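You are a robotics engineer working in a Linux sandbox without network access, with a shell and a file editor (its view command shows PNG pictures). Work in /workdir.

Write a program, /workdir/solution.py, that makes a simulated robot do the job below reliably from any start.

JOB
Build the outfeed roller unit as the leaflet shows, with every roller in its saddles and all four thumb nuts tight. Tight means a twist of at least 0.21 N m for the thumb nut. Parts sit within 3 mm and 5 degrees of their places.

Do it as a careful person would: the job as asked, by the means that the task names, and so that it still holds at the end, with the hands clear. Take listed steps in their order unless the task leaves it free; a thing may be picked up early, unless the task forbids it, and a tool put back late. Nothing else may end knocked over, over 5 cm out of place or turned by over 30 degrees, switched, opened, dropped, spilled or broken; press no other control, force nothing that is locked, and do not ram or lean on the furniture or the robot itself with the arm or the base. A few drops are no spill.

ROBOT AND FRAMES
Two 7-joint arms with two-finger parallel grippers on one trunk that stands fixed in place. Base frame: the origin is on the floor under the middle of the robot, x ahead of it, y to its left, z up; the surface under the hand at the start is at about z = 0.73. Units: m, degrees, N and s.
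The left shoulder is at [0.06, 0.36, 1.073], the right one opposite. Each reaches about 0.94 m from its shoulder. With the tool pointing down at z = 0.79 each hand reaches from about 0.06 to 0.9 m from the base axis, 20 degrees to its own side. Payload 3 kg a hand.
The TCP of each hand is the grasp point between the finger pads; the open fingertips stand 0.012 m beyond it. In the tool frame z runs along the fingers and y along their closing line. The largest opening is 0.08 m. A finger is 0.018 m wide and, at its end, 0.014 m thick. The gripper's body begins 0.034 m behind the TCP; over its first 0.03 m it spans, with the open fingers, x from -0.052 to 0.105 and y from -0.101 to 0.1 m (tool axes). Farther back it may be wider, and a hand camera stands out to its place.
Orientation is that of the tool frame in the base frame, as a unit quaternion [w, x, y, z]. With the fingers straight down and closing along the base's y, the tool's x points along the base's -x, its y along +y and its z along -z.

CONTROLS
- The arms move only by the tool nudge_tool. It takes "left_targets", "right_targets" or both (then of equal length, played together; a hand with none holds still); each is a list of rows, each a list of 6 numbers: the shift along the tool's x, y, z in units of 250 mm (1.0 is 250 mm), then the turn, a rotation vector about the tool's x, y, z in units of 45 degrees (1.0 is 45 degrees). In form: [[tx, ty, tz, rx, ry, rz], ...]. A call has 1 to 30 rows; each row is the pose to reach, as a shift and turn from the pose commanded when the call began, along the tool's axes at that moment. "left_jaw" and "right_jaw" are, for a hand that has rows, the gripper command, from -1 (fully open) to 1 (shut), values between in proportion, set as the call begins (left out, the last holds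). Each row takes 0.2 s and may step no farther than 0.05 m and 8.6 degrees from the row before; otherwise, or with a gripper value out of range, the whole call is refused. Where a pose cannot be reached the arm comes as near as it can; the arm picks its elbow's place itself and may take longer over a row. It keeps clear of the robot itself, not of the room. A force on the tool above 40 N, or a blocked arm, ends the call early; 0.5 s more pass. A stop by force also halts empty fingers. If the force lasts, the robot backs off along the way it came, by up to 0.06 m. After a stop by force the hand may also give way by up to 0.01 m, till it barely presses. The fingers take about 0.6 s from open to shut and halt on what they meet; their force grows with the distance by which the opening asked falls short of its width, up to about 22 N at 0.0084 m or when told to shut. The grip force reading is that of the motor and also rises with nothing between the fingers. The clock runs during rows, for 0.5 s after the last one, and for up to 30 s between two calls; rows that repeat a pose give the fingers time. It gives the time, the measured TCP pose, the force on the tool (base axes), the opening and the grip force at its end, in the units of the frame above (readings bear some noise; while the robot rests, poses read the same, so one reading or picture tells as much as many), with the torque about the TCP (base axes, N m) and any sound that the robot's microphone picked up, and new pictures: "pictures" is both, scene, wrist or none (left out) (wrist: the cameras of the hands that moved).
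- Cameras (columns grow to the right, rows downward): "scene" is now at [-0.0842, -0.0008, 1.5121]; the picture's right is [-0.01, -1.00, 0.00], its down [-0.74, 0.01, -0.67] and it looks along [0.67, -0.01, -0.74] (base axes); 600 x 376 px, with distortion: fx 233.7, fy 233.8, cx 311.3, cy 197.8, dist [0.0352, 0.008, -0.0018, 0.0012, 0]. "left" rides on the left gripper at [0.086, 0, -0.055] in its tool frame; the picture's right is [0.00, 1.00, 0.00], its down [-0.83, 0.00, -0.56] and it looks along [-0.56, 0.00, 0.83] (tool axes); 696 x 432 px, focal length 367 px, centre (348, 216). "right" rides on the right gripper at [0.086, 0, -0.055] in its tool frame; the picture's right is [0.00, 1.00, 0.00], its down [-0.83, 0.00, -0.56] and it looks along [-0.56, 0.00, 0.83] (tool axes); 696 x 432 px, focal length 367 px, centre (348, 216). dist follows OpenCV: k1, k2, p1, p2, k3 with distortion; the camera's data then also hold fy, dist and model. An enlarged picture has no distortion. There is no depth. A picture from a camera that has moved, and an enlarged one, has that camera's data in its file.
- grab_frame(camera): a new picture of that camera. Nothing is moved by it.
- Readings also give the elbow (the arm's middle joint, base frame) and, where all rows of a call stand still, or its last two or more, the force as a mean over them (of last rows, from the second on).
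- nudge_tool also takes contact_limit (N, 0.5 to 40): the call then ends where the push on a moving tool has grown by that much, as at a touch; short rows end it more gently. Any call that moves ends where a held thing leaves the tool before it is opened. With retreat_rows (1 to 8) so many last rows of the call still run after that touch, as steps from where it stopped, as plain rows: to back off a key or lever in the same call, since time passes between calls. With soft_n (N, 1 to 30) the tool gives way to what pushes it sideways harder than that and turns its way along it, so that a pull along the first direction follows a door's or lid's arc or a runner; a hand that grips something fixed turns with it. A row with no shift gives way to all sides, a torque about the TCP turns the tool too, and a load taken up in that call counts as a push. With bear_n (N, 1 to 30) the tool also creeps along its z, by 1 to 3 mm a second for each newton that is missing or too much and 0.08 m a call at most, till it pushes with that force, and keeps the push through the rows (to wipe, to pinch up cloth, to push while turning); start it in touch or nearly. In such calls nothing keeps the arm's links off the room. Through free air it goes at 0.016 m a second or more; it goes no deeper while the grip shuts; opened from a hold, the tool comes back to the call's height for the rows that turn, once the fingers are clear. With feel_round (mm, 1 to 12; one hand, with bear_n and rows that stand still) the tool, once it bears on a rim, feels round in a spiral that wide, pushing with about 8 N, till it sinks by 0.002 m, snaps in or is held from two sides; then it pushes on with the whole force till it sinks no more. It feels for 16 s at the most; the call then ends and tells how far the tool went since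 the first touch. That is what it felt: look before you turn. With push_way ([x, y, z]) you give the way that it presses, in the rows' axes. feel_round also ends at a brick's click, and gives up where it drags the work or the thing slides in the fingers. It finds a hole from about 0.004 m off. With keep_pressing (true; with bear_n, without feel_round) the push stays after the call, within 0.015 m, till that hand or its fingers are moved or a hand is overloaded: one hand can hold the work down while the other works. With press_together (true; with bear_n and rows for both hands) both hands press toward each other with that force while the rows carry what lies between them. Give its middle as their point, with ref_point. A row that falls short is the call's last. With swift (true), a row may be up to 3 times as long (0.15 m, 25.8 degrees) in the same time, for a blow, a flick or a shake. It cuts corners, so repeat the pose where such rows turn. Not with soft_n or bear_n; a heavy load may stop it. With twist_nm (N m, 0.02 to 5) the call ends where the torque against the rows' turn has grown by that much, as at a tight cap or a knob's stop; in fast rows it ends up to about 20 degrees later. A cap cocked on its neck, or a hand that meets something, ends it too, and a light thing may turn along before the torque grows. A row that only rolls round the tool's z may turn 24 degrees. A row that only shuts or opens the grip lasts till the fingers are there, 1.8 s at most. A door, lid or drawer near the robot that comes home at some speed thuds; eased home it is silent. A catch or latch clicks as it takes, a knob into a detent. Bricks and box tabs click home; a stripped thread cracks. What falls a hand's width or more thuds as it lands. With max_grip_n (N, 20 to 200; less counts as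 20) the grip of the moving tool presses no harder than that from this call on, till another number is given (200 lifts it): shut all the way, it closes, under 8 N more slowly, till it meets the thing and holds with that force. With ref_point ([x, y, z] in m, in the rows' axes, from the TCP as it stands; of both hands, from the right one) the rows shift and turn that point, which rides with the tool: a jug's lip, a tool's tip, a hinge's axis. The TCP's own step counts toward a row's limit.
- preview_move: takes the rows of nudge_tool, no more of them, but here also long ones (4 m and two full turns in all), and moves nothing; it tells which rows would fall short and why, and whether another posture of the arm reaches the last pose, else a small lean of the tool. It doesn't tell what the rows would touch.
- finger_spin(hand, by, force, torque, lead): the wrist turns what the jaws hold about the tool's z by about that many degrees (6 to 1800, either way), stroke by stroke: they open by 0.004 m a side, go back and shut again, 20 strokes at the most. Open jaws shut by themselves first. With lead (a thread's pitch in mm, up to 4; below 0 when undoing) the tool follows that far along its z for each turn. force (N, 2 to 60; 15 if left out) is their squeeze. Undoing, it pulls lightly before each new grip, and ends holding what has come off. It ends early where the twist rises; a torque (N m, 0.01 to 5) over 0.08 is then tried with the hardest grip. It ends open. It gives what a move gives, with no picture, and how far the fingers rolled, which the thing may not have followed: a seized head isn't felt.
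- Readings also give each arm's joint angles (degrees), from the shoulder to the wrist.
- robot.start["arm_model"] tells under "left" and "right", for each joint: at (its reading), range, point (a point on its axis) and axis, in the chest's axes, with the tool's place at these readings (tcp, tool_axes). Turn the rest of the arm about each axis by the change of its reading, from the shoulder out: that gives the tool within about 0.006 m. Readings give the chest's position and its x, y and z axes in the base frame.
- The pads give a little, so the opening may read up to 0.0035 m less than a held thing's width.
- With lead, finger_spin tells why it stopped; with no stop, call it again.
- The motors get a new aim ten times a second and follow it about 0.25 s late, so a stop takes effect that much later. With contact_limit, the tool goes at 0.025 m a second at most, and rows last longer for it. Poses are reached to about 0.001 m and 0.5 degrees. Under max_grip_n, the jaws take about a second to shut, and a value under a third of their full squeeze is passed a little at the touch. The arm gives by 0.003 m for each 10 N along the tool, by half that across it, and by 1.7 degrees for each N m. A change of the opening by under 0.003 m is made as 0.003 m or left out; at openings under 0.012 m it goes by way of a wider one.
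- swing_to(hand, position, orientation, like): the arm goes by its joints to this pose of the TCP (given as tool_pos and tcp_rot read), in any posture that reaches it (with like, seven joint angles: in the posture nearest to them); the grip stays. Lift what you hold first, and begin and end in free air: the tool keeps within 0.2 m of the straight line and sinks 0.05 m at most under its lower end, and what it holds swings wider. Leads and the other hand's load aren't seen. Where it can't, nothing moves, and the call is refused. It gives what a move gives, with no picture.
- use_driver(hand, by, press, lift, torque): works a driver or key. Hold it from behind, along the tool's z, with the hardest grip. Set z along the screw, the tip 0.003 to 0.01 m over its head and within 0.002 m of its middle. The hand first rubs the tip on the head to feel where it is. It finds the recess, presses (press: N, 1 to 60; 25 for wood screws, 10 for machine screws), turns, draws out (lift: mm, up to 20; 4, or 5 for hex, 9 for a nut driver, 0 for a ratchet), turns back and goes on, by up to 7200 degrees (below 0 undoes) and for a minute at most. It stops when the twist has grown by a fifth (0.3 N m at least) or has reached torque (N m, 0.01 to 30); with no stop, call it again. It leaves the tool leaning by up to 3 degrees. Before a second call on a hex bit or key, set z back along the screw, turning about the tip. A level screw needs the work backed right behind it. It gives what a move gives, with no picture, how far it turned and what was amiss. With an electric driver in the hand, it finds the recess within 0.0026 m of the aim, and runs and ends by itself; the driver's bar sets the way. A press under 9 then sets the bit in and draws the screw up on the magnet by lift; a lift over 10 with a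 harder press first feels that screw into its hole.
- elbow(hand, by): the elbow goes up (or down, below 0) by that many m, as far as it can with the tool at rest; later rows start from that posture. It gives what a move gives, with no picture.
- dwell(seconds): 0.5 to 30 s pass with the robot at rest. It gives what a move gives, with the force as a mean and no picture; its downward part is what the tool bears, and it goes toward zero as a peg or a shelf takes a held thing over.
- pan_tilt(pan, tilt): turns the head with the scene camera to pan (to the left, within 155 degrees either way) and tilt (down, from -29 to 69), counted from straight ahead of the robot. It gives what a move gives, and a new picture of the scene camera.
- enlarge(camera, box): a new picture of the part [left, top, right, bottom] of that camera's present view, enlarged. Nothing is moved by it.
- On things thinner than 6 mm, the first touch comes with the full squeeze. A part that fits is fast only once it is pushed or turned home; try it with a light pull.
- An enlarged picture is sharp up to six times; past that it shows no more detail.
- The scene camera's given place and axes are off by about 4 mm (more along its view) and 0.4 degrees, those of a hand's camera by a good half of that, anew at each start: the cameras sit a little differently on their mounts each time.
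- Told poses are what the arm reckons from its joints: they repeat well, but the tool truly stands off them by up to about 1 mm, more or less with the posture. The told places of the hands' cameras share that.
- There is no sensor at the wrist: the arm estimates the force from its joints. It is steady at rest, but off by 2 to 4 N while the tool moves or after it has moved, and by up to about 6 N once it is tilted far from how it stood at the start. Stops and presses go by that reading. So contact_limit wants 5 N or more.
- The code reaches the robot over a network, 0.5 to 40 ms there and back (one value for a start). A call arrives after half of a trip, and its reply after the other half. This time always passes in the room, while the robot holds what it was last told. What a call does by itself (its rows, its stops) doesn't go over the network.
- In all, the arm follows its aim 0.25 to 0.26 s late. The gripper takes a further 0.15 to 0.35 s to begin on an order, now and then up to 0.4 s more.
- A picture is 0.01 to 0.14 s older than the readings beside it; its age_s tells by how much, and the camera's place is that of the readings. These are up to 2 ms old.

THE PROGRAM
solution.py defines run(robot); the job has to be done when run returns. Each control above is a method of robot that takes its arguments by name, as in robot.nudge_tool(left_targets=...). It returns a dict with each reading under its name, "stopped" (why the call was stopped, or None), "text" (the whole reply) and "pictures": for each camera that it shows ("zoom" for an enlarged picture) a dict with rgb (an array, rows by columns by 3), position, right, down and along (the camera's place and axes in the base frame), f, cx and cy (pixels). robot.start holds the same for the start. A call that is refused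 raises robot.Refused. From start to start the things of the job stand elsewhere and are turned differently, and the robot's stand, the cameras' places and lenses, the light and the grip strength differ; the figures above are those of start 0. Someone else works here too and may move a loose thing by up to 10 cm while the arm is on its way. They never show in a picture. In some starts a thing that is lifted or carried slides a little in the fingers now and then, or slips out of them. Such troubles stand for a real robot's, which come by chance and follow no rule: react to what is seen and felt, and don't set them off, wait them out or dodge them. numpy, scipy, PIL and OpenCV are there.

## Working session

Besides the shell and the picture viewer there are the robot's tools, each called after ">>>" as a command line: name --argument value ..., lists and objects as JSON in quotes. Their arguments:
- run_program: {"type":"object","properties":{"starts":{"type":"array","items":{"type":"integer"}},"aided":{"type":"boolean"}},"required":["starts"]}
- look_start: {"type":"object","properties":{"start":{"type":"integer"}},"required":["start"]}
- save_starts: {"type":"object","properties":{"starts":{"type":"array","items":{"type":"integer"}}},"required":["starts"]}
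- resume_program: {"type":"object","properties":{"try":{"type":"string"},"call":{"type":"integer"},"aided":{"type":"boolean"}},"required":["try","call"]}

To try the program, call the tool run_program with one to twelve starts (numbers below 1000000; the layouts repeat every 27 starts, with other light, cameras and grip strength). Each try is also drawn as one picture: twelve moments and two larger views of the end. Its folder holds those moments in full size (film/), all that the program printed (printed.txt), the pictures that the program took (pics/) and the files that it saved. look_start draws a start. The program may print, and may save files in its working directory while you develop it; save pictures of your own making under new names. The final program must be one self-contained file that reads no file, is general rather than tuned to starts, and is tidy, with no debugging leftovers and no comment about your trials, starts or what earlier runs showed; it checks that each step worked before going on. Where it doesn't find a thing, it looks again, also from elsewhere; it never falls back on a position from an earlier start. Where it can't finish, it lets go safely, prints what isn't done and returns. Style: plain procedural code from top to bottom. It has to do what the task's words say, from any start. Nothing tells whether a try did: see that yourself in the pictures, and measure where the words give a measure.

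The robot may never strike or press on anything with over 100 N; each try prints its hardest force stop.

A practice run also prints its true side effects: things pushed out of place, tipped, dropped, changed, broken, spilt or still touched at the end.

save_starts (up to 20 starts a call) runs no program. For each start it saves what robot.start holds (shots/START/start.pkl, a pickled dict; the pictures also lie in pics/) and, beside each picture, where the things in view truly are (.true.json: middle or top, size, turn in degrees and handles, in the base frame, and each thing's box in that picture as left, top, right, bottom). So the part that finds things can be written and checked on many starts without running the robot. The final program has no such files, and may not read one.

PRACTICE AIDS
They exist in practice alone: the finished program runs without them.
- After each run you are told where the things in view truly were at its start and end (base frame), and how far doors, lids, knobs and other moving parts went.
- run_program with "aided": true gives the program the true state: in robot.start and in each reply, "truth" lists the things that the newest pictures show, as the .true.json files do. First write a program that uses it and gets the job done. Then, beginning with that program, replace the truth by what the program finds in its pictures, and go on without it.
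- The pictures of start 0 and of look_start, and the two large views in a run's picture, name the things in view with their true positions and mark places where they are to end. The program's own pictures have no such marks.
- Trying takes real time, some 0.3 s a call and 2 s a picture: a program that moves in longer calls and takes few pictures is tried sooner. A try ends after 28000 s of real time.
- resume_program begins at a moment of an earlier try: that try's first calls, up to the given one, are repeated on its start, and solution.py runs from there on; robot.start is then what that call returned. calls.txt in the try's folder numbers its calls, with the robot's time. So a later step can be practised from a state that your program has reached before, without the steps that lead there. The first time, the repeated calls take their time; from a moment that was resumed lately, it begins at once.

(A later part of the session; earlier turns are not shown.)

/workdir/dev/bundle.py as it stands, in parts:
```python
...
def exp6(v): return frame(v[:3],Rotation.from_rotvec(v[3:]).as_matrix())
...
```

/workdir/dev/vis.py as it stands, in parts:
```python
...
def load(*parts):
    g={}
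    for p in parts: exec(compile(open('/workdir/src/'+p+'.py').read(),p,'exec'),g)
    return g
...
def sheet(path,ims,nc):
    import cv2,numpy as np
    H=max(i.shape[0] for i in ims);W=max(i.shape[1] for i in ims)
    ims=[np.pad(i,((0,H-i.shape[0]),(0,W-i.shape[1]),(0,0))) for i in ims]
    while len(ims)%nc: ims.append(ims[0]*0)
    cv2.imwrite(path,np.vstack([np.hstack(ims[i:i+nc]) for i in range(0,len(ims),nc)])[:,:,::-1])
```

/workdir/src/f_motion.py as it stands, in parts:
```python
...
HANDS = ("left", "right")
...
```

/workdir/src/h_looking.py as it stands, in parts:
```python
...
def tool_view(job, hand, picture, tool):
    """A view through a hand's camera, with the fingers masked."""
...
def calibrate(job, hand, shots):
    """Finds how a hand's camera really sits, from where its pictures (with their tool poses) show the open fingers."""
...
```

```bash
cd /workdir; cat src/d_edges.py src/e_search.py
```

```text
# ---------------------------------------------------------------- fitting shapes to pictures

def make_view(picture, correction=np.eye(4), masks=()):
    """A picture with its camera's pose, and a pyramid of its logarithm, in which shadows keep their contrast."""
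    pose = frame(picture["position"], np.array([picture["right"], picture["down"], picture["along"]]).T)
    pose[:3, :3] = Rotation.from_matrix(pose[:3, :3]).as_matrix()
    levels = [np.log(picture["rgb"].astype(np.float32) + 15)]
    for _ in range(4):
        levels.append(cv2.pyrDown(levels[-1]))
    view = Record(rgb=picture["rgb"], levels=levels, pose=pose @ correction, focal=picture["f"],
                  centre=np.array([picture["cx"], picture["cy"]]) - 0.5)
    view.eye = view.pose[:3, 3]
    view.open = np.ones(view.rgb.shape[:2], np.uint8)
    for points in masks:
        cv2.fillConvexPoly(view.open, cv2.convexHull(project(view, points)[0].astype(np.int32)), 0)
    return view


def moved_view(view, change):
    pose = change @ view.pose
    return Record(**{**vars(view), "pose": pose, "eye": pose[:3, 3]})


def project(view, points):
    """Pixels and depths of points."""
    local = (points - view.eye) @ view.pose[:3, :3]
    depth = np.maximum(local[..., 2], 0.005)
    return local[..., :2] / depth[..., None] * view.focal + view.centre, depth


def in_sight(view, pixels):
    height, width = view.open.shape
    inside = np.all((pixels > 3) & (pixels < (width - 4, height - 4)), axis=-1)
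    columns, rows = np.where(inside[..., None], pixels, 0).astype(int).T
    return inside & (view.open[rows, columns].T > 0)


def hidden(solids, points, eye):
    """Tells which points lie behind the solids, seen from the eye."""
    behind = np.zeros(np.broadcast_shapes(points.shape, eye.shape)[:-1], bool)
    for solid in solids:
        normals = solid.normals.astype(np.float32)
        room = (solid.offsets - 0.4 * MM).astype(np.float32)[:, None] - normals @ np.swapaxes(points, -1, -2).astype(np.float32)
        rate = normals @ np.swapaxes(eye - points, -1, -2).astype(np.float32) + 1e-12
        meet = room / rate
        behind |= np.where(rate < 0, meet, 0).max(-2).clip(0) < np.where(rate > 0, meet, 1).min(-2)
    return behind


def visible_edges(model, poses, eye):
    """Edge points and directions of a shape at several poses, and which of them face the eye."""
    local_eye = apply(inverse(poses), eye[None])
    points = [np.broadcast_to(model.points, (len(poses),) + model.points.shape)]
    tangents = [model.tangents]
    for solid in (solid for solid in model.solids if solid.radius):
        away = local_eye - solid.start
        away = away - (away @ solid.axis)[..., None] * solid.axis
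        ratio = np.minimum(solid.radius / np.linalg.norm(away, axis=-1, keepdims=True), 1)
        count = max(2, round(np.linalg.norm(solid.end - solid.start) / model.spacing))
        spine = solid.start + np.outer((np.arange(count) + 0.5) / count, solid.end - solid.start)
        for side in (-1, 1):
            out = unit(away) * ratio + side * np.cross(solid.axis, unit(away)) * np.sqrt(1 - ratio ** 2)
            points.append(spine + solid.radius * out)
            tangents.append(np.tile(solid.axis, (count, 1)))
    points, tangents = np.concatenate(points, axis=1), np.concatenate(tangents)
    world, along = apply(poses, points), tangents @ np.swapaxes(poses[:, :3, :3], 1, 2)
    across_view = np.linalg.norm(np.cross(along, unit(world - eye)), axis=-1) > 0.25
    return world, along, across_view & ~hidden(model.solids, points, local_eye)


def match_edges(view, model, pose, reach, screens=()):
    """Looks to both sides of each edge point for the picture's edge. Gives the points, the normals of the
    planes in which they are seen, how far they lie off these planes, and the edges' strengths (0 to 1)."""
    points, tangents, seen = (a[0] for a in visible_edges(model, pose[None], view.eye))
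    seen &= in_sight(view, project(view, points)[0])
    for other in screens:
        back = inverse(other.pose)
        seen &= ~hidden(other.model.solids, apply(back, points), apply(back, view.eye[None]))
    points, tangents = points[seen], tangents[seen]
    if not len(points):
        return points, points, np.zeros(0), np.zeros(0)
    pixels, depth = project(view, points)
    ahead = project(view, points + tangents * MM)[0] - pixels
    along = unit(ahead)
    across = along[:, ::-1] * (-1, 1)
    step = np.maximum(reach * view.focal / depth / 7, 0.7)
    stride = np.maximum(np.linalg.norm(ahead, axis=1) * min(model.spacing / MM, 3) / 6, 0.7)
    level = int(np.clip(np.log2(np.median(step) * 1.2), 0, 4))
    offsets = np.arange(-9, 10)
    spots = (pixels[:, None, None] + (across * step[:, None])[:, None, None] * offsets[:, None, None]
             + (along * stride[:, None])[:, None, None] * np.arange(-2, 3)[:, None]) / 2 ** level
    strips = cv2.remap(view.levels[level], spots.reshape(len(points), -1, 2).astype(np.float32), None,
                       cv2.INTER_LINEAR, borderMode=cv2.BORDER_REPLICATE).reshape(len(points), 19, 5, 3)
    slopes = strips[:, 2:] - strips[:, :-2]
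    contrast = np.linalg.norm(slopes.mean(2), axis=-1)
    clean = np.maximum(contrast - 0.7 * np.linalg.norm(slopes.std(2), axis=-1), 0)
    before, middle, after = contrast[:, :-2], contrast[:, 1:-1], contrast[:, 2:]
    peaks = (middle >= before) & (middle > after)
    strength = peaks * clean[:, 1:-1] / (clean[:, 1:-1] + 0.08)
    where = offsets[2:-2] + np.clip((after - before) / (2 * (2 * middle - before - after) + 1e-9), -0.5, 0.5)
    misses = where * (step * depth / view.focal)[:, None]
    wide = np.maximum(reach, 2 * depth / view.focal)[:, None]
    best = np.arange(len(points)), np.argmax(strength * clean[:, 1:-1] ** 0.25 * np.exp(-(misses / wide) ** 2), axis=1)
    found = pixels + across * (where[best] * step)[:, None]
    rays = np.c_[(found - view.centre) / view.focal, np.ones(len(found))] @ view.pose[:3, :3].T
    normals = unit(np.cross(rays, tangents))
    return points, normals, np.sum(normals * (points - view.eye), axis=1), strength[best]


def gather_edges(views, model, pose, reach, screens=()):
    return [np.concatenate(a) for a in zip(*(match_edges(view, model, pose, reach, screens) for view in views))]


def fit(views, model, pose, reaches=(3, 2, 1.2, 0.8), trust=(20, 20, 20, 30, 30, 30), prior=None, screens=()):
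    """Moves a shape till its edges lie on those of the pictures. Reaches are in mm; trust is how far (mm, then
    degrees, in the base's axes) the pose is expected to be from the prior."""
    prior = pose if prior is None else prior
    stiffness = 1 / np.r_[np.multiply(trust[:3], MM), np.radians(trust[3:])] ** 2
    for reach in np.multiply(reaches, MM):
        points, normals, misses, strength = gather_edges(views, model, pose, reach, screens)
        slopes = np.c_[normals, np.cross(points - pose[:3, 3], normals)]
        drift = np.r_[pose[:3, 3] - prior[:3, 3], Rotation.from_matrix(pose[:3, :3] @ prior[:3, :3].T).as_rotvec()]
        change = np.zeros(6)
        for tolerance in np.array([1, 0.6, 0.4, 0.35]) * reach:
            weights = strength ** 2 / (1 + ((misses + slopes @ change) / tolerance) ** 2) ** 2 / (0.6 * reach) ** 2
            change = -np.linalg.solve(slopes.T * weights @ slopes + np.diag(stiffness),
                                      slopes.T @ (weights * misses) + stiffness * drift)
        pose = frame(pose[:3, 3] + change[:3], Rotation.from_rotvec(change[3:]).as_matrix() @ pose[:3, :3])
    return pose


def support(views, model, pose, screens=(), tolerance=0.6 * MM):
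    """How well the pictures bear out a shape's edges at a pose, from 0 to 1."""
    _, _, misses, strength = gather_edges(views, model, pose, 1.5 * tolerance, screens)
    return np.sum(strength * np.exp(-0.5 * (misses / tolerance) ** 2)) / max(len(misses), 15)


# ---------------------------------------------------------------- finding the parts

TABLE = 0.73
CELL = 2.5 * MM
CORNER = np.array([0.25, -0.75])
CELLS = (330, 600)
BINS = 12


def pixel_size(view, place):
    return np.linalg.norm(place - view.eye) / view.focal


def level_for(view, place, size):
    """The level of a view's pyramid whose pixels come nearest to that size at that place."""
    return int(np.clip(np.log2(size / pixel_size(view, place)) + 0.5, 0, 4))


def from_above(view, image, height):
    """A picture (at any level of its pyramid) laid on the level grid at that height, and where it is valid."""
    lens = np.array([[view.focal, 0, view.centre[0]], [0, view.focal, view.centre[1]], [0, 0, 1]])
    mapping = lens @ view.pose[:3, :3].T @ np.c_[Y * CELL, X * CELL, np.r_[CORNER, height] - view.eye]
    scale = 2.0 ** np.round(np.log2(image.shape[1] / view.open.shape[1]))
    laid = cv2.warpPerspective(image, np.diag([scale, scale, 1]) @ mapping, CELLS[::-1],
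                               flags=cv2.INTER_LINEAR | cv2.WARP_INVERSE_MAP, borderMode=cv2.BORDER_REPLICATE)
    valid = cv2.warpPerspective(view.open, mapping, CELLS[::-1], flags=cv2.INTER_NEAREST | cv2.WARP_INVERSE_MAP)
    near = cv2.circle(np.zeros(CELLS, np.uint8), tuple(((view.eye[:2] - CORNER) / CELL)[::-1].astype(int).tolist()),
                      int(1.6 * (view.eye[2] - height) / CELL), 1, -1)
    return laid, cv2.erode(valid & near, np.ones((3, 3)))


def directed_edges(image):
    """For each direction of edge (counted from the rows' way towards the columns'), its strength from 0 to 1."""
    down, right = (cv2.Sobel(image, cv2.CV_32F, *order, scale=0.25) for order in ((0, 1), (1, 0)))
    dd, rr, dr = (cv2.GaussianBlur(cv2.transform(product, np.ones((1, 3))), (3, 3), 0.6)
                  for product in (down * down, right * right, down * right))
    slopes = [np.sqrt(np.maximum(dd * np.float32(s * s) + rr * np.float32(c * c) - dr * np.float32(2 * s * c), 0))
              for s, c in ((np.sin(a), np.cos(a)) for a in np.arange(BINS) * np.pi / BINS)]
    clean = np.maximum(np.array(slopes) - 1.5 * np.roll(slopes, BINS // 2, axis=0), 0)
    return clean / (clean + 0.12)


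def direction_bin(along):
    return np.round(np.arctan2(along[..., 1], along[..., 0]) / np.pi * BINS).astype(int) % BINS


def best_peaks(scores, apart, count):
    """The cells of the highest local maxima."""
    rows, columns = np.nonzero((scores >= cv2.dilate(scores, np.ones((apart, apart)))) & (scores > 0))
    order = np.argsort(-scores[rows, columns])[:count]
    return list(zip(rows[order], columns[order]))


def plan_of(views, height, tint):
    """Seen from above: the edges that the views agree on at that height, and last where they show a tint."""
    total, count = np.zeros((BINS + 1,) + CELLS, np.float32), np.zeros(CELLS, np.float32)
    for view in views:
        laid, valid = from_above(view, view.levels[level_for(view, np.r_[view.eye[:2], height], 0.7 * CELL)], height)
        left, top, wide, high = cv2.boundingRect(valid)
        part = slice(top, top + high), slice(left, left + wide)
        if min(wide, high) > 4:
            layers = [cv2.dilate(edges, np.ones((2, 2))) for edges in directed_edges(laid[part])]
            total[(...,) + part] += np.array(layers + [np.clip(laid[part] @ np.float32(tint), 0, 1)]) * valid[part]
            count += valid
    return np.pad((255 * total / (count + 0.2)).astype(np.uint8), ((0, 0), (80, 80), (80, 80)))


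def outline_seeds(views, model):
    """Poses at which a long part's outline lies on edges and its middle has its tint, the likeliest first."""
    flat = shape("outline", model.solids, model.outline, 10)
    outline, tangents = flat.points, flat.tangents
    spine = np.outer(np.linspace(-0.48, 0.48, len(outline) // 2), X * model.size[0])
    best, choice = np.zeros(CELLS, np.float32), np.zeros(CELLS + (2,))
    for height in TABLE - model.corners[:, 2].min() + np.array([0, 9, 18]) * MM:
        plan = plan_of(views, height + outline[0, 2], model.tint)
        for yaw in np.arange(0, 180, 0.7 / model.size[0]):
            cells = np.round(np.r_[outline, spine] @ turn(Z, yaw).T / CELL).astype(int) + 80
            layers = np.r_[direction_bin(tangents @ turn(Z, yaw).T), [BINS] * len(spine)]
            score = np.zeros(CELLS, np.uint16)
            for (row, column, _), layer in zip(cells, layers):
                score += plan[layer, row:row + CELLS[0], column:column + CELLS[1]]
            better = score > best
            best[better], choice[better] = score[better], (height, yaw)
    return [frame(np.r_[CORNER + np.multiply(cell, CELL), choice[cell][0]], turn(Z, choice[cell][1]))
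            for cell in best_peaks(best, 9, 6 + 6 * model.count)]


def tint_seeds(views, model, top):
    """Places at which several views show a compact patch of a small part's tint, the likeliest first."""
    patches = []
    for view in views:
        below = np.r_[view.eye[:2], TABLE]
        level = level_for(view, below, 2 * MM)
        size = model.size[0] / pixel_size(view, below) / 2 ** level
        tint = cv2.GaussianBlur(view.levels[level] @ np.float32(model.tint), (0, 0), size / 10)
        around = np.sort([np.roll(tint, np.round(1.1 * size * out[:2]).astype(int), (0, 1)) for out in spokes(Z, 16)], axis=0)
        stands_out = np.clip(tint - (around[9] + around[13]) / 2, 0, None)
        patches.append(cv2.GaussianBlur(stands_out / (stands_out + 0.4), (0, 0), size / 5))
    heights, scores = TABLE + np.arange(0.008, top, 0.006), []
    for height in heights:
        laid, valid = (np.array(a) for a in zip(*(from_above(v, patch, height) for v, patch in zip(views, patches))))
        seen = laid * valid
        scores.append(np.sort(seen, axis=0)[-2] + seen.sum(0) / (valid.sum(0, dtype=np.float32) + 0.5))
    return [frame(np.r_[CORNER + np.multiply(cell, CELL), heights[np.argmax([score[cell] for score in scores])]])
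            for cell in best_peaks(np.max(scores, axis=0), 7, 80)]


def seeing(views, model, pose, count):
    """The views that show a part best."""
    shares = [in_sight(view, project(view, apply(pose, model.corners))[0]).mean() for view in views]
    order = np.argsort([pixel_size(view, pose[:3, 3]) / (share + 0.01) for view, share in zip(views, shares)])
    return [views[i] for i in order[:count] if shares[i] >= (0.25 if model.outline else 0.9)]


def likely_poses(views, model, seed):
    """Tries a part in all its rests around a seed; gives the poses whose edges the views show best."""
    poses, scores, place = seed @ frame(rotation=model.rests), 0, seed[:3, 3]
    shifts = grid(*[np.arange(-reach, reach + 0.1, 2.5) * MM for reach in model.doubt]) @ seed[:3, :3].T
    for view in views:
        level = level_for(view, place, (1.6 if model.outline else 0.9) * MM)
        points, tangents, seen = visible_edges(model, poses, view.eye)
        pixels = project(view, points)[0]
        seen &= in_sight(view, pixels)
        if not seen.any(axis=1).all():
            continue
        directions = direction_bin((project(view, points + tangents * MM)[0] - pixels)[..., ::-1])[seen]
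        spots = np.round(pixels[seen] / 2 ** level).astype(int)
        moves = np.round((project(view, place + shifts)[0] - project(view, place)[0]) / 2 ** level).astype(int)
        low = spots.min(0) + moves.min(0) - 2
        wide, high = (spots.max(0) + moves.max(0) + 3 - low).tolist()
        window = cv2.warpAffine(view.levels[level], np.c_[np.eye(2), -low], (wide, high), borderMode=cv2.BORDER_REPLICATE)
        strength = np.array([cv2.GaussianBlur(cv2.dilate(edges, np.ones((2, 2))), (3, 3), 0) for edges in directed_edges(window)])
        moves, back = np.unique(moves @ (1, wide), return_inverse=True)
        index = directions * wide * high + (spots - low) @ (1, wide)
        sums = np.add.reduceat(strength.ravel()[index[:, None] + moves], np.r_[0, np.cumsum(seen.sum(1))[:-1]])
        scores = scores + (sums / (seen.sum(1, keepdims=True) + 10))[:, back]
    return [shifted(poses[i], shifts[scores[i].argmax()]) for i in np.argsort(-scores.max(1))[:6]] if np.ndim(scores) else []


def identify(views, model, seed, screens):
    """The best pose of a part near a seed, as a thing with its support; None where no pose fits."""
    views = seeing(views, model, seed, 4)
    poses = [fit(views, model, pose, (3, 2, 1.2), screens=screens) for pose in likely_poses(views, model, seed)]
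    if len(views) < 2 or not poses:
        return None
    pose = fit(views, model, max(poses, key=lambda p: support(views, model, p, screens)), (1.2, 0.8, 0.6), screens=screens)
    return Record(model=model, pose=pose, support=support(views, model, pose, screens))
```

```bash
cd /workdir; cat src/f_motion.py src/g_room.py src/h_looking.py dev/exp4.py
```

```text
# ---------------------------------------------------------------- moving the arms

HANDS = ("left", "right")
SIDE = {"left": 1, "right": -1}
DOWN = np.diag([-1.0, 1.0, -1.0])
FULL_OPENING = 0.08
WRIST_BACK, WRIST_ASIDE, ARM_LENGTH = 0.207, 0.088, 0.719


def note(job, reply):
    job.readings.update(reply)
    return reply


def tool_pose(job, hand):
    w, x, y, z = job.readings[hand + "_tcp_rot"]
    return frame(job.readings[hand + "_tool_pos"], Rotation.from_quat([x, y, z, w]).as_matrix())


def opening(job, hand):
    return job.readings[hand + "_grip_width"]


def tool_turn(yaw=0, pitch=0):
    """Fingers down, with the camera towards the robot at yaw 0; pitch lifts the camera's side."""
    return turn(Z, yaw) @ DOWN @ turn(Y, pitch)


def coordinates(job, hand, poses):
    """Poses as place, lean (a rotation vector) and yaw, the yaw counted within the wrist's range of roll."""
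    fingers = poses[..., :3, 2]
    lean = unit(np.cross(-Z, fingers)) * np.arccos(np.clip(-fingers[..., 2:], -1, 1))
    level = Rotation.from_rotvec(-lean).as_matrix() @ poses[..., :3, :3]
    middle = middle_yaw(job, hand, poses)
    yaw = middle + (np.degrees(np.arctan2(-level[..., 1, 0], -level[..., 0, 0])) - middle + 180) % 360 - 180
    return np.concatenate([poses[..., :3, 3], lean, yaw[..., None]], axis=-1)


def middle_yaw(job, hand, poses):
    out = poses[..., :3, 3] - WRIST_BACK * poses[..., :3, 2] - job.shoulders[hand]
    return np.degrees(np.arctan2(out[..., 1], out[..., 0])) - 45 * SIDE[hand]


def between(job, hand, start, end, step=0.045, swing=8.0):
    """The poses that lead from one pose to another in steps of at most that many metres and degrees."""
    first, last = coordinates(job, hand, start), coordinates(job, hand, end)
    change = last - first
    count = int(max(np.linalg.norm(change[:3]) / step, (np.degrees(np.linalg.norm(change[3:6])) + abs(change[6])) / swing)) + 1
    steps = first + np.outer(np.arange(1, count + 1) / count, change)
    return list(frame(steps[:, :3], Rotation.from_rotvec(steps[:, 3:6]).as_matrix() @ tool_turn(steps[:, 6])))


def rows_to(job, hand, poses):
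    relative = inverse(tool_pose(job, hand)) @ np.array(poses)
    return np.c_[relative[:, :3, 3] / 0.25, Rotation.from_matrix(relative[:, :3, :3]).as_rotvec(degrees=True) / 45].tolist()


def jaw_order(hand, width):
    return {} if width is None else {hand + "_jaw": float(np.clip(1 - 2 * width / FULL_OPENING, -1, 1))}


def move(job, hand, *goals, width=None, step=0.045, **options):
    """Takes the tool through the goals. Tells whether it got to the last one without a stop."""
    poses = []
    for start, end in zip((tool_pose(job, hand),) + goals, goals):
        poses += between(job, hand, start, end, step)
    poses.append(poses[-1])
    for part in np.array_split(poses, (len(poses) + 29) // 30):
        rows = {hand + "_targets": rows_to(job, hand, part)}
        reply = note(job, job.robot.nudge_tool(**rows, **jaw_order(hand, width), **options))
        if reply["stopped"] or distance(tool_pose(job, hand), part[-1]) > 6 * MM:
            return False
    return True


def set_jaws(job, hand, width, **options):
    note(job, job.robot.nudge_tool(**{hand + "_targets": [[0] * 6]}, **jaw_order(hand, width), **options))
    return opening(job, hand)


# ---------------------------------------------------------------- reach and room

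FINGER = np.r_[grid((-6, -2, 2, 6), (0, 5, 10, 14.5), (12,)), grid((-9, 9), (0, 5, 10, 14.5), (9, 2, -6)),
               grid((-10, 0, 10), (8, 21), (-15,)), grid((-11, 0, 11), (12, 27), (-25,))] * MM
PALM = np.r_[grid((-21, -7, 7, 21), np.linspace(-98, 98, 15), (-34,)), grid((-30, 30), np.linspace(-98, 98, 15), (-50, -90)),
             grid((-50, -36), (-30, -15, 0, 15, 30), (-35, -75)),
             [(x, y, z) for y in (-12, 0, 12) for x, z in ((45, -62), (60, -62), (76, -60), (95, -47), (108, -68))],
             np.concatenate([48 * spokes(Z, 12) + (0, 0, z) for z in (-115, -150, -190)])] * MM
FOREARM = grid(np.arange(-0.03, 0.25, 0.025), np.arange(-0.1, 0.11, 0.025))


def wrist_of(job, hand, poses):
    fingers = poses[..., :3, 2]
    behind = poses[..., :3, 3] - WRIST_BACK * fingers
    return behind + WRIST_ASIDE * unit(np.cross(fingers, np.cross(job.shoulders[hand] - behind, fingers)))


def lean_of(poses):
    return np.degrees(np.arccos(np.clip(-poses[..., 2, 2], -1, 1)))


def strain(job, hand, poses):
    """How awkward tool poses are for an arm; infinite where it can't take them."""
    out = wrist_of(job, hand, poses) - job.shoulders[hand]
    stretch, lean = np.linalg.norm(out, axis=-1), lean_of(poses)
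    roll = np.abs(coordinates(job, hand, poses)[..., 6] - middle_yaw(job, hand, poses))
    bend = np.degrees(np.arctan2(out[..., 2], np.hypot(out[..., 0], out[..., 1])) - np.arccos(np.minimum(stretch / ARM_LENGTH, 1))
                      - np.arctan2(poses[..., 2, 2], np.sum(poses[..., :2, 2] * unit(out[..., :2]), axis=-1)))
    cost = ((lean / 25) ** 2 + (np.maximum(stretch - 0.68, 0) / 0.018) ** 2 + (np.maximum(roll - 90, 0) / 40) ** 2
            + np.maximum(15 - bend, 0) * lean / 400)
    possible = ((stretch < ARM_LENGTH - 2 * MM) & (stretch > 0.27) & (roll < 152) & (bend > -22) & (lean < 56)
                & (SIDE[hand] * poses[..., 1, 3] > -0.27))
    return np.where(possible, cost, np.inf)


def within_reach(job, hand, *poses):
    """Asks the arm itself whether it can go through these poses."""
    path = [pose for start, end in zip((tool_pose(job, hand),) + poses, poses) for pose in between(job, hand, start, end, 0.4, 70)]
    try:
        return "fall short" not in job.robot.preview_move(**{hand + "_targets": rows_to(job, hand, path)})["text"]
    except job.robot.Refused:
        return True


def floor_level(job):
    """The height of the mat on which the base stands; nothing is planned to go lower."""
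    return job.base.pose[2, 3] + BASE.corners[:, 2].min()


def relief(job, without=None):
    """Maps of the height of everything on the table, in cells of a millimetre, widened for fingers and for the palm."""
    heights = np.full(np.round(np.multiply(CELLS, CELL / MM)).astype(int), floor_level(job), np.float32)
    for thing in job.things:
        for solid in thing.model.solids if thing is not without else ():
            corners = (apply(thing.pose, solid.corners)[:, :2] - CORNER) / MM
            low, high = (np.clip(ends, 0, heights.shape).astype(int) for ends in (corners.min(0), corners.max(0) + 2))
            normals = solid.normals @ thing.pose[:3, :3].T + 1e-6
            x, y = (CORNER[i] + np.arange(low[i], high[i]) * MM for i in (0, 1))
            levels = ((solid.offsets + normals @ thing.pose[:3, 3]) - x[:, None, None] * normals[:, 0]
                      - y[:, None] * normals[:, 1]) / normals[:, 2]
            top, bottom = levels[..., normals[:, 2] > 0].min(-1), levels[..., normals[:, 2] < 0].max(-1)
            part = heights[low[0]:high[0], low[1]:high[1]]
            np.maximum(part, np.where(top > bottom, top, 0), out=part, casting="unsafe")
    return Record(fine=cv2.dilate(heights, np.ones((5, 5))), coarse=cv2.dilate(heights, np.ones((17, 17))))


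def height_over(heights, points):
    cells = np.clip(np.round((points[..., :2] - CORNER) / MM).astype(int), 0, np.subtract(heights.shape, 1))
    return (points[..., 2] - heights[cells[..., 0], cells[..., 1]]).min(-1)


def finger_points(widths):
    one = FINGER + np.multiply.outer(np.divide(widths, 2), Y)[..., None, :]
    return np.concatenate([one, one * (1, -1, 1)], axis=-2)


def headroom(job, hand, maps, poses, widths):
    """How far the tool could sink from these poses before fingers, palm or forearm come too near to something."""
    wrist = wrist_of(job, hand, poses)[..., None, :]
    back = unit(job.shoulders[hand] - wrist)
    underside = wrist + FOREARM[:, :1] * back + FOREARM[:, 1:] * unit(np.cross(back, Z)) - 0.06 * Z
    body = np.concatenate([apply(poses, PALM), underside], axis=-2)
    return np.minimum(height_over(maps.fine, apply(poses, finger_points(widths))) - 1.2 * MM, height_over(maps.coarse, body) - 3 * MM)


def park(job, hand):
    home = frame((0.35, 0.5 * SIDE[hand], 1.05), tool_turn())
    start = tool_pose(job, hand)
    if distance(start, home) > 0.02:
        move(job, hand, shifted(start, Z * max(0.95 - start[2, 3], 0)), home)


def travel(job, hand, goal, load=None, **options):
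    """Parks the other arm and goes to a goal: up, across as low as things allow, and down. Load is in the tool's frame."""
    park(job, HANDS[hand == "left"])
    start, maps = tool_pose(job, hand), relief(job)
    way = np.array([start] + between(job, hand, start, goal, 0.006, 2))
    room = headroom(job, hand, maps, way, max(opening(job, hand), options.get("width") or 0))
    if load is not None:
        room = np.minimum(room, height_over(maps.coarse, apply(way, load)))
    level = max((way[:, 2, 3] - room).max() + 0.018, floor_level(job) + 0.06)
    return move(job, hand, *(shifted(pose, Z * max(level - pose[2, 3], 0)) for pose in (start, goal)), goal, **options)


# ---------------------------------------------------------------- looking

def tool_view(job, hand, picture, tool):
    """A view through a hand's camera, with the fingers masked."""
    half = opening(job, hand) / 2 / MM
    outlines = [grid((-10.5, 10.5), half + np.array([-1, 16]), (-8, 13)),
                np.r_[grid((-11, 11), half + np.array([5, 17]), (-5,)), grid((-13, 13), half + np.array([11, 30]), (-25, -34))]]
    view = make_view(picture, job.corrections[hand], [apply(tool, points * (1, s, 1) * MM) for points in outlines for s in (-1, 1)])
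    view.tool = tool
    return view


def snap(job, hand):
    return tool_view(job, hand, job.robot.grab_frame(camera=hand)["pictures"][hand], tool_pose(job, hand))


def doubled_picture(job, camera, like):
    """A picture of twice the camera's resolution, put together from its four enlarged quarters."""
    high, wide = np.array(like["rgb"].shape[:2]) // 2
    quarters = [job.robot.enlarge(camera=camera, box=[int(v) for v in (left, top, left + wide, top + high)])["pictures"]["zoom"]
                for top in (0, high) for left in (0, wide)]
    return {**quarters[0], "rgb": np.vstack([np.hstack([part["rgb"] for part in quarters[i:i + 2]]) for i in (0, 2)])}


def calibrate(job, hand, shots):
    """Finds how a hand's camera really sits, from where its pictures (with their tool poses) show the open fingers."""
    views = [moved_view(make_view(picture), inverse(tool)) for picture, tool in shots]
    starts = [frame(views[0].pose[:3, 2] * depth * MM) for depth in (-4.5, -1.5, 1.5, 4.5)]
    poses = [fit(views, FINGERS, start, (2.5, 1.6, 1, 0.6, 0.4, 0.3), (4, 4, 4, 0.2, 0.2, 0.2), np.eye(4)) for start in starts]
    best = max(poses, key=lambda pose: support(views, FINGERS, pose, tolerance=0.2 * MM))
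    job.corrections[hand] = inverse(views[0].pose) @ inverse(best) @ views[0].pose


def viewpoints(job, points, height, need):
    """Hands and tool poses, at about that height, from which the cameras see each point as often as needed."""
    low, high = points.min(0) - 0.25 * height, points.max(0) + 0.25 * height
    eyes = np.c_[job.chance.uniform(low[:2], high[:2], (2500, 2)), np.full(2500, floor_level(job) + height)]
    turned = tool_turn(job.chance.uniform(0, 360, 2500), job.chance.uniform(0, 35, 2500))
    maps, offers = relief(job), []
    for hand in HANDS:
        lens = job.lenses[hand]
        poses = frame(eyes - turned @ lens.eye, turned)
        cost = strain(job, hand, poses)
        usable = cost < 4
        usable[usable] = headroom(job, hand, maps, poses[usable], FULL_OPENING) > 0.03
        seen = in_sight(lens, project(lens, apply(inverse(poses[usable]), points))[0])
        seen &= np.linalg.norm(points - eyes[usable, None], axis=-1) < 1.45 * height
        offers += zip([hand] * len(seen), poses[usable], eyes[usable], seen, 1 - 0.03 * cost[usable])
    hands, poses, eyes, seen, worth = (np.array(column) for column in zip(*offers))
    wanted, chosen = np.full(len(points), float(need)), []
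    while len(chosen) < 12:
        gain = seen @ np.maximum(wanted, 0) * worth * np.where(hands == job.hand, 1.1, 1)
        if gain.max() < 0.04 * len(points):
            break
        best = gain.argmax()
        chosen.append((str(hands[best]), poses[best]))
        wanted -= seen[best]
        worth = worth * np.clip(np.linalg.norm(eyes - eyes[best], axis=-1) / (0.45 * height), 0, 1)
    return sorted(chosen, key=lambda choice: (choice[0] != job.hand, SIDE[choice[0]] * choice[1][1, 3]))


def look_over(job, points, height, need):
    """Views of the points from several places; from high up they are taken at double resolution."""
    views = []
    for hand, group in itertools.groupby(viewpoints(job, points, height, need), key=lambda choice: choice[0]):
        job.hand, shots = hand, []
        for _, pose in group:
            travel(job, hand, pose, width=FULL_OPENING)
            picture = (doubled_picture(job, hand, job.robot.start["pictures"][hand]) if height > 0.25
                       else job.robot.grab_frame(camera=hand)["pictures"][hand])
            shots.append((picture, tool_pose(job, hand)))
        if hand not in job.calibrated:
            calibrate(job, hand, shots)
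            job.calibrated.add(hand)
        views += [tool_view(job, hand, picture, tool) for picture, tool in shots]
    return views

import pickle,time
def begin(robot):
    job = Record(robot=robot, readings=dict(robot.start), corrections={hand: np.eye(4) for hand in HANDS}, calibrated=set(),
                 things=[], hand="right", chance=np.random.default_rng(0))
    job.shoulders = {hand: np.add(robot.start["arm_model"][hand]["point"][0], robot.start["chest position"]) for hand in HANDS}
    job.lenses = {hand: moved_view(tool_view(job, hand, robot.start["pictures"][hand], tool_pose(job, hand)), inverse(tool_pose(job, hand))) for hand in HANDS}
    return job
def run(robot):
    job=begin(robot); t0=time.time(); T={}
    def tr(r):
        for t in r.get('truth') or []: T[t['name'],tuple(t['centre'])]=t
    for h in HANDS: park(job,h)
    r=note(job,robot.pan_tilt(pan=0,tilt=48)); tr(r)
    H,W=r['pictures']['scene']['rgb'].shape[:2]
    sp=robot.enlarge(camera='scene',box=[W//4,H//4,W*3//4,H*3//4])['pictures']['zoom']
    seed=outline_seeds([make_view(sp)],BASE)[0]; print('seed',seed[:3,3],seed[:2,0],time.time()-t0)
    job.base=Record(model=BASE,pose=seed); job.things=[job.base]
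    pts=np.r_[seed[:2,3],.745]+grid(np.arange(-.22,.23,.055),np.arange(-.48,.44,.05),(0,))
    shots=[]
    for h,p in viewpoints(job,pts,.33,3):
        ok=travel(job,h,p,width=FULL_OPENING); r=robot.grab_frame(camera=h); tr(r)
        shots.append((h,doubled_picture(job,h,robot.start['pictures'][h]),tool_pose(job,h)))
        print(h,ok,job.readings['t'],np.round(p[:3,3],2),np.round(coordinates(job,h,p)[6]),job.readings[h+'_joint angles'],round(time.time()-t0,1))
    for h in HANDS: set_jaws(job,h,0); print(job.readings[h+'_finger_force'])
    for i,(h,p,t) in enumerate(shots): p['rgb']=cv2.imencode('.png',p['rgb'])[1]
    pickle.dump(dict(shots=shots,scene=sp,seed=seed,truth=list(T.values())),open('data.pkl','wb'))
    print(' '*3000)
```

```bash
cd /workdir; cat dev/vis.py dev/t_seeds.py dev/tile.py; cat runs/010_start0/printed.txt | cut -c1-250 | head -30; for s in 1 2 3 5 6 7 8 9 10 12 13; do grep -v '^ *$' runs/010_start$s/printed.txt | tail -2 | tr '\n' ' '; grep -c -E '^(left|right)' runs/010_start$s/printed.txt; grep -c False runs/010_start$s/printed.txt; done; ls shots; ls runs/010_start0
```

```text
import pickle,json,glob,sys,time
def load(*parts):
    g={}
    for p in parts: exec(compile(open('/workdir/src/'+p+'.py').read(),p,'exec'),g)
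    return g
def loadpic(path):
    import cv2
    d=json.load(open(path+'.json')); d['rgb']=cv2.imread(path+'.png')[:,:,::-1].copy(); return d
def draw(g,view,things,im=None,scale=1,col=(255,0,0)):
    import cv2,numpy as np
    if im is None: im=cv2.resize(view.rgb,None,fx=scale,fy=scale,interpolation=cv2.INTER_CUBIC)
    for m,pose in things:
        P,T,v=(a[0] for a in g['visible_edges'](m,pose[None],view.eye))
        h=min(m.spacing*.2,.0006)
        a=g['project'](view,P[v]-T[v]*h)[0]; b=g['project'](view,P[v]+T[v]*h)[0]
        for p,q in zip(a,b):
            if np.abs(p).max()>5000: continue
            cv2.line(im,tuple((((p+.5)*scale-.5)*16).astype(int)),tuple((((q+.5)*scale-.5)*16).astype(int)),col,1,cv2.LINE_AA,4)
    return im
def sheet(path,ims,nc):
    import cv2,numpy as np
    H=max(i.shape[0] for i in ims);W=max(i.shape[1] for i in ims)
    ims=[np.pad(i,((0,H-i.shape[0]),(0,W-i.shape[1]),(0,0))) for i in ims]
    while len(ims)%nc: ims.append(ims[0]*0)
    cv2.imwrite(path,np.vstack([np.hstack(ims[i:i+nc]) for i in range(0,len(ims),nc)])[:,:,::-1])
import sys; sys.path.insert(0,'/workdir/dev')
from vis import *
from bundle import fmasks,toolpose,exp6
g=load('a_geometry','b_shapes','c_parts','d_edges','e_search'); globals().update(g)
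cams=pickle.load(open('/workdir/dev/cams.pkl','rb'))
def data(s):
    d=pickle.load(open(f'/workdir/runs/006_start{s}/data.pkl','rb'))
    V=[make_view(x['pic'],exp6(cams.get((s,x['hand']),np.zeros(6))),fmasks(toolpose(x),x['w'])) for x in d['D'] if x['tag']=='survey']
    T={}
    for x in d['D']:
        for t in x['truth'] or []: T[t['name'],tuple(t['centre'])]=t
    T['base',0]=dict(name='base',centre=[d['xb'],d['yb'],.757],yaw=90,tilt=0)
    return V,list(T.values())
if __name__=='__main__':
  for s in map(int,sys.argv[1:]):
    V,T=data(s); print('start',s)
    for m,key in((BASE,'base'),(RAIL,'rail'),(KEEPER,'keeper'),(ROLLER,'roller'),(SADDLE,'saddle'),(NUT,'nut')):
        t0=time.time()
        S=outline_seeds(V,m) if m.outline else tint_seeds(V,m,.035)[:40]
        t1=time.time()
        F=[(i,identify(V,m,p,())) for i,p in enumerate(S)]; F=[(i,f) for i,f in F if f]
        out=[];used=set()
        for t in T:
            if key in t['name']:
                near=[(f.support,i,f) for i,f in F if np.linalg.norm(f.pose[:3,3]-t['centre'])<.012]
                used|={n[1] for n in near}
                if near:
                    _,i,f=max(near); out.append('#%d %.2f %.1f'%(min(n[1] for n in near),f.support,np.linalg.norm(f.pose[:3,3]-t['centre'])*1e3))
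                else: out.append('MISS')
        rest=sorted([(round(float(f.support),2),i) for i,f in F if i not in used])[::-1][:5]
        print('  %-7s %.1f+%.1fs'%(key,t1-t0,time.time()-t1),', '.join(out),'|',' '.join('%.2f#%d'%r for r in rest))
import sys,cv2,numpy as np
out=sys.argv[1]; nc=int(sys.argv[2]); fs=sys.argv[3:]
ims=[]
for f in fs:
    im=cv2.imread(f); 
    s=min(696/im.shape[1],432/im.shape[0])
    if abs(s-1)>1e-3: im=cv2.resize(im,None,fx=s,fy=s,interpolation=cv2.INTER_AREA if s<1 else cv2.INTER_CUBIC)
    c=np.zeros((432,696,3),np.uint8); c[:im.shape[0],:im.shape[1]]=im[:432,:696]
    cv2.putText(c,f.split('/')[-1][:-4],(5,15),0,.5,(0,0,255),1); ims.append(c)
while len(ims)%nc: ims.append(ims[0]*0)
cv2.imwrite(out,np.vstack([np.hstack(ims[i:i+nc]) for i in range(0,len(ims),nc)]))
seed [0.67   0.0625 0.757 ] [0.00235855 0.99999722] 7.269971609115601
right True 12.5 [0.55 0.2  1.  ] 2.0 [35.2, 48.5, 20.4, 56.9, -7.9, 83.1, 49.8] 18.5
right True 17.7 [ 0.48 -0.02  0.99] 130.0 [11.2, 6.3, 33.3, 124.5, -26.7, 54.9, -69.3] 27.3
right True 20.1 [ 0.66 -0.03  0.99] 163.0 [5.9, 25.1, 28.6, 103.8, -39.2, 46.0, -105.9] 33.5
right True 22.2 [ 0.81 -0.08  0.99] 165.0 [6.0, 49.0, 26.9, 63.6, -33.8, 61.7, -128.6] 40.1
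right True 28.0 [ 0.45 -0.11  1.  ] 9.0 [7.8, -5.2, 23.0, 133.6, 6.9, 61.4, 17.4] 46.6
right True 33.8 [ 0.76 -0.23  0.98] 147.0 [-2.3, 26.6, 17.7, 102.4, -47.9, 39.5, -100.4] 52.4
right True 41.8 [ 0.67 -0.25  0.99] -53.0 [2.4, 21.3, 5.2, 100.2, 12.9, 67.4, 54.0] 60.2
right True 47.4 [ 0.65 -0.34  1.  ] 93.0 [-8.6, 11.6, 13.8, 114.7, -14.7, 55.0, -79.8] 66.1
left True 54.3 [0.71 0.2  0.99] 31.0 [7.8, 32.5, 4.4, 82.1, 8.0, 77.2, 40.3] 71.7
left True 61.6 [0.81 0.31 0.99] -162.0 [-15.3, 36.0, 25.5, 85.7, -27.4, 49.5, -141.4] 76.4
left True 65.3 [0.62 0.32 0.99] -91.0 [-4.4, 11.2, 14.7, 118.2, -31.3, 58.8, -62.6] 79.8
left True 67.1 [0.62 0.45 0.99] -105.0 [-15.8, 5.9, 9.6, 124.9, -21.1, 45.8, -96.5] 82.5
14.8
15.3
                                                                                                                                                                                                                                                          
23.2 23.5 12
0
18.3 29.2 11
0
22.4 22.2 11
0
21.8 24.0 12
0
20.3 19.7 11
0
32.1 31.2 12
0
28.9 28.3 12
0
28.3 30.3 11
0
20.6 20.8 11
0
31.6 32.0 11
0
27.5 27.2 12
0
0
1
10
11
12
13
2
3
4
5
6
7
8
9
calls.txt
data.pkl
film
film.png
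pics
printed.txt
solution.py
```

```bash
cd /workdir; cat > dev/d10.py <<'EOF'
import sys; sys.path.insert(0,'/workdir/dev')
from vis import *
import glob,os
g=load(*[os.path.basename(f)[:-3] for f in sorted(glob.glob('/workdir/src/*.py'))]); globals().update(g)
from bundle import exp6
cams=pickle.load(open('/workdir/dev/cams.pkl','rb'))
STARTS=[0,1,2,3,5,6,7,8,9,10,12,13]
def raw(s):
    d=pickle.load(open(f'/workdir/runs/010_start{s}/data.pkl','rb'))
    for h,p,t in d['shots']: p['rgb']=cv2.imdecode(p['rgb'],1)
    return d
def fakejob():
    return Record(corrections={h:np.eye(4) for h in HANDS},readings={h+'_grip_width':.08 for h in HANDS},things=[])
def data(s):
    d=raw(s); job=fakejob()
    for h in HANDS: calibrate(job,h,[(p,t) for hh,p,t in d['shots'] if hh==h])
    V=[tool_view(job,h,p,t) for h,p,t in d['shots']]
    for v,(h,p,t) in zip(V,d['shots']): v.hand=h
    return job,V,d
EOF
cat > /tmp/a.py <<'EOF'
import sys; sys.path.insert(0,'/workdir/dev')
from d10 import *
np.set_printoptions(precision=2,suppress=True,linewidth=200)
for s in STARTS:
    d=raw(s); job=fakejob()
    for h in HANDS:
        t0=time.time()
        sh=[(p,t) for hh,p,t in d['shots'] if hh==h]
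        calibrate(job,h,sh)
        C=job.corrections[h]
        out=[s,h,len(sh),C[:3,3]*1e3,Rotation.from_matrix(C[:3,:3]).as_rotvec(degrees=True)]
        if (s,h) in cams:
            D=exp6(cams[s,h]); out+=['ref',D[:3,3]*1e3,Rotation.from_matrix(D[:3,:3]).as_rotvec(degrees=True)]
        print(*out,round(time.time()-t0,1))
    if s==0:
        print({k:(v if k!='rgb' else v.shape) for k,v in d['shots'][0][1].items()})
        sheet('/workdir/v/a.png',[cv2.resize(p['rgb'],None,fx=.35,fy=.35,interpolation=cv2.INTER_AREA) for h,p,t in d['shots']],3)
        sheet('/workdir/v/b.png',[d['shots'][2][1]['rgb']],1)
EOF
python3 /tmp/a.py
```

```text
0 left 4 [-1.36 -0.19 -1.52] [-0.02 -0.08 -0.25] ref [-0.96 -0.1  -2.44] [ 0.11 -0.12 -0.23] 0.2
0 right 8 [ 2.01 -0.21 -3.72] [ 0.06 -0.07 -0.18] ref [ 1.89 -0.41 -3.99] [-0.03 -0.02 -0.21] 0.4
{'position': array([0.48, 0.19, 1.07]), 'right': array([-0.03,  1.  ,  0.  ]), 'down': array([0.91, 0.02, 0.41]), 'along': array([ 0.41,  0.01, -0.91]), 'f': 733.3, 'cx': 696.0, 'cy': 432.0, 'age_s': 0.031, 'rgb': (864, 1392, 3)}
1 left 3 [-0.88  3.11  0.87] [-0.02 -0.04 -0.01] ref [-1.49  2.52  0.14] [0.03 0.24 0.16] 0.1
1 right 9 [ 0.   -0.36 -2.73] [-0.03  0.02 -0.07] ref [ 0.05 -0.42 -2.89] [-0.04 -0.03  0.09] 0.4
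2 left 4 [-0.87 -2.38  2.07] [0.02 0.04 0.01] ref [-1.42 -1.62  1.62] [ 0.12 -0.03 -0.03] 0.2
2 right 7 [1.1  0.68 3.26] [ 0.04 -0.18 -0.29] ref [1.31 0.9  3.16] [ 0.09 -0.26 -0.2 ] 0.3
3 left 2 [-1.21  0.92  0.59] [-0.03  0.02  0.03] 0.1
3 right 9 [-0.    2.06  1.56] [-0.01 -0.03 -0.03] 0.5
5 left 4 [-0.87 -0.85 -1.46] [-0.01 -0.01 -0.02] ref [-1.07 -0.55 -2.23] [-0.02 -0.15  0.  ] 0.2
5 right 8 [-2.39  1.77 -1.9 ] [0.02 0.01 0.08] ref [-2.12  1.74 -2.35] [ 0.06 -0.19  0.15] 0.4
6 left 5 [ 0.75 -1.62  0.37] [-0.05  0.08  0.15] ref [ 0.37 -1.19 -0.66] [0.02 0.25 0.07] 0.2
6 right 6 [ 0.61 -0.22 -0.56] [-0.03 -0.06  0.09] ref [ 0.62  0.06 -0.69] [ 0.13 -0.14  0.09] 0.3
7 left 3 [-1.01  0.64 -2.43] [ 0.03 -0.08 -0.13] 0.1
7 right 9 [ 1.29  0.63 -2.28] [ 0.01 -0.06 -0.07] 0.5
8 left 2 [-0.98 -0.08 -2.39] [ 0.02 -0.02  0.01] ref [-0.94 -0.54 -2.72] [ 0.03 -0.2   0.08] 0.1
8 right 10 [ 0.98  1.4  -0.47] [0.01 0.04 0.06] ref [ 0.85  1.49 -0.94] [-0.02  0.04  0.01] 0.5
9 left 1 [-0.22  0.88  0.99] [0.02 0.1  0.21] 0.1
9 right 10 [2.53 1.09 2.57] [-0.07 -0.01  0.09] 0.5
10 left 3 [-0.76 -0.47 -2.32] [0.   0.13 0.36] ref [-0.32  0.31 -2.74] [0.25 0.26 0.25] 0.2
10 right 8 [0.62 0.93 2.76] [-0.07  0.03  0.24] ref [0.16 1.22 2.75] [-0.04  0.17  0.12] 0.4
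12 left 3 [ 0.51 -3.07 -1.09] [0.05 0.07 0.08] 0.1
12 right 8 [ 0.44 -0.52  3.08] [-0.07  0.1   0.07] 0.4
13 left 4 [ 2.06 -0.1   3.8 ] [-0.02  0.03  0.12] 0.2
13 right 8 [-2.49 -1.12  1.08] [0.06 0.04 0.02] 0.4
```

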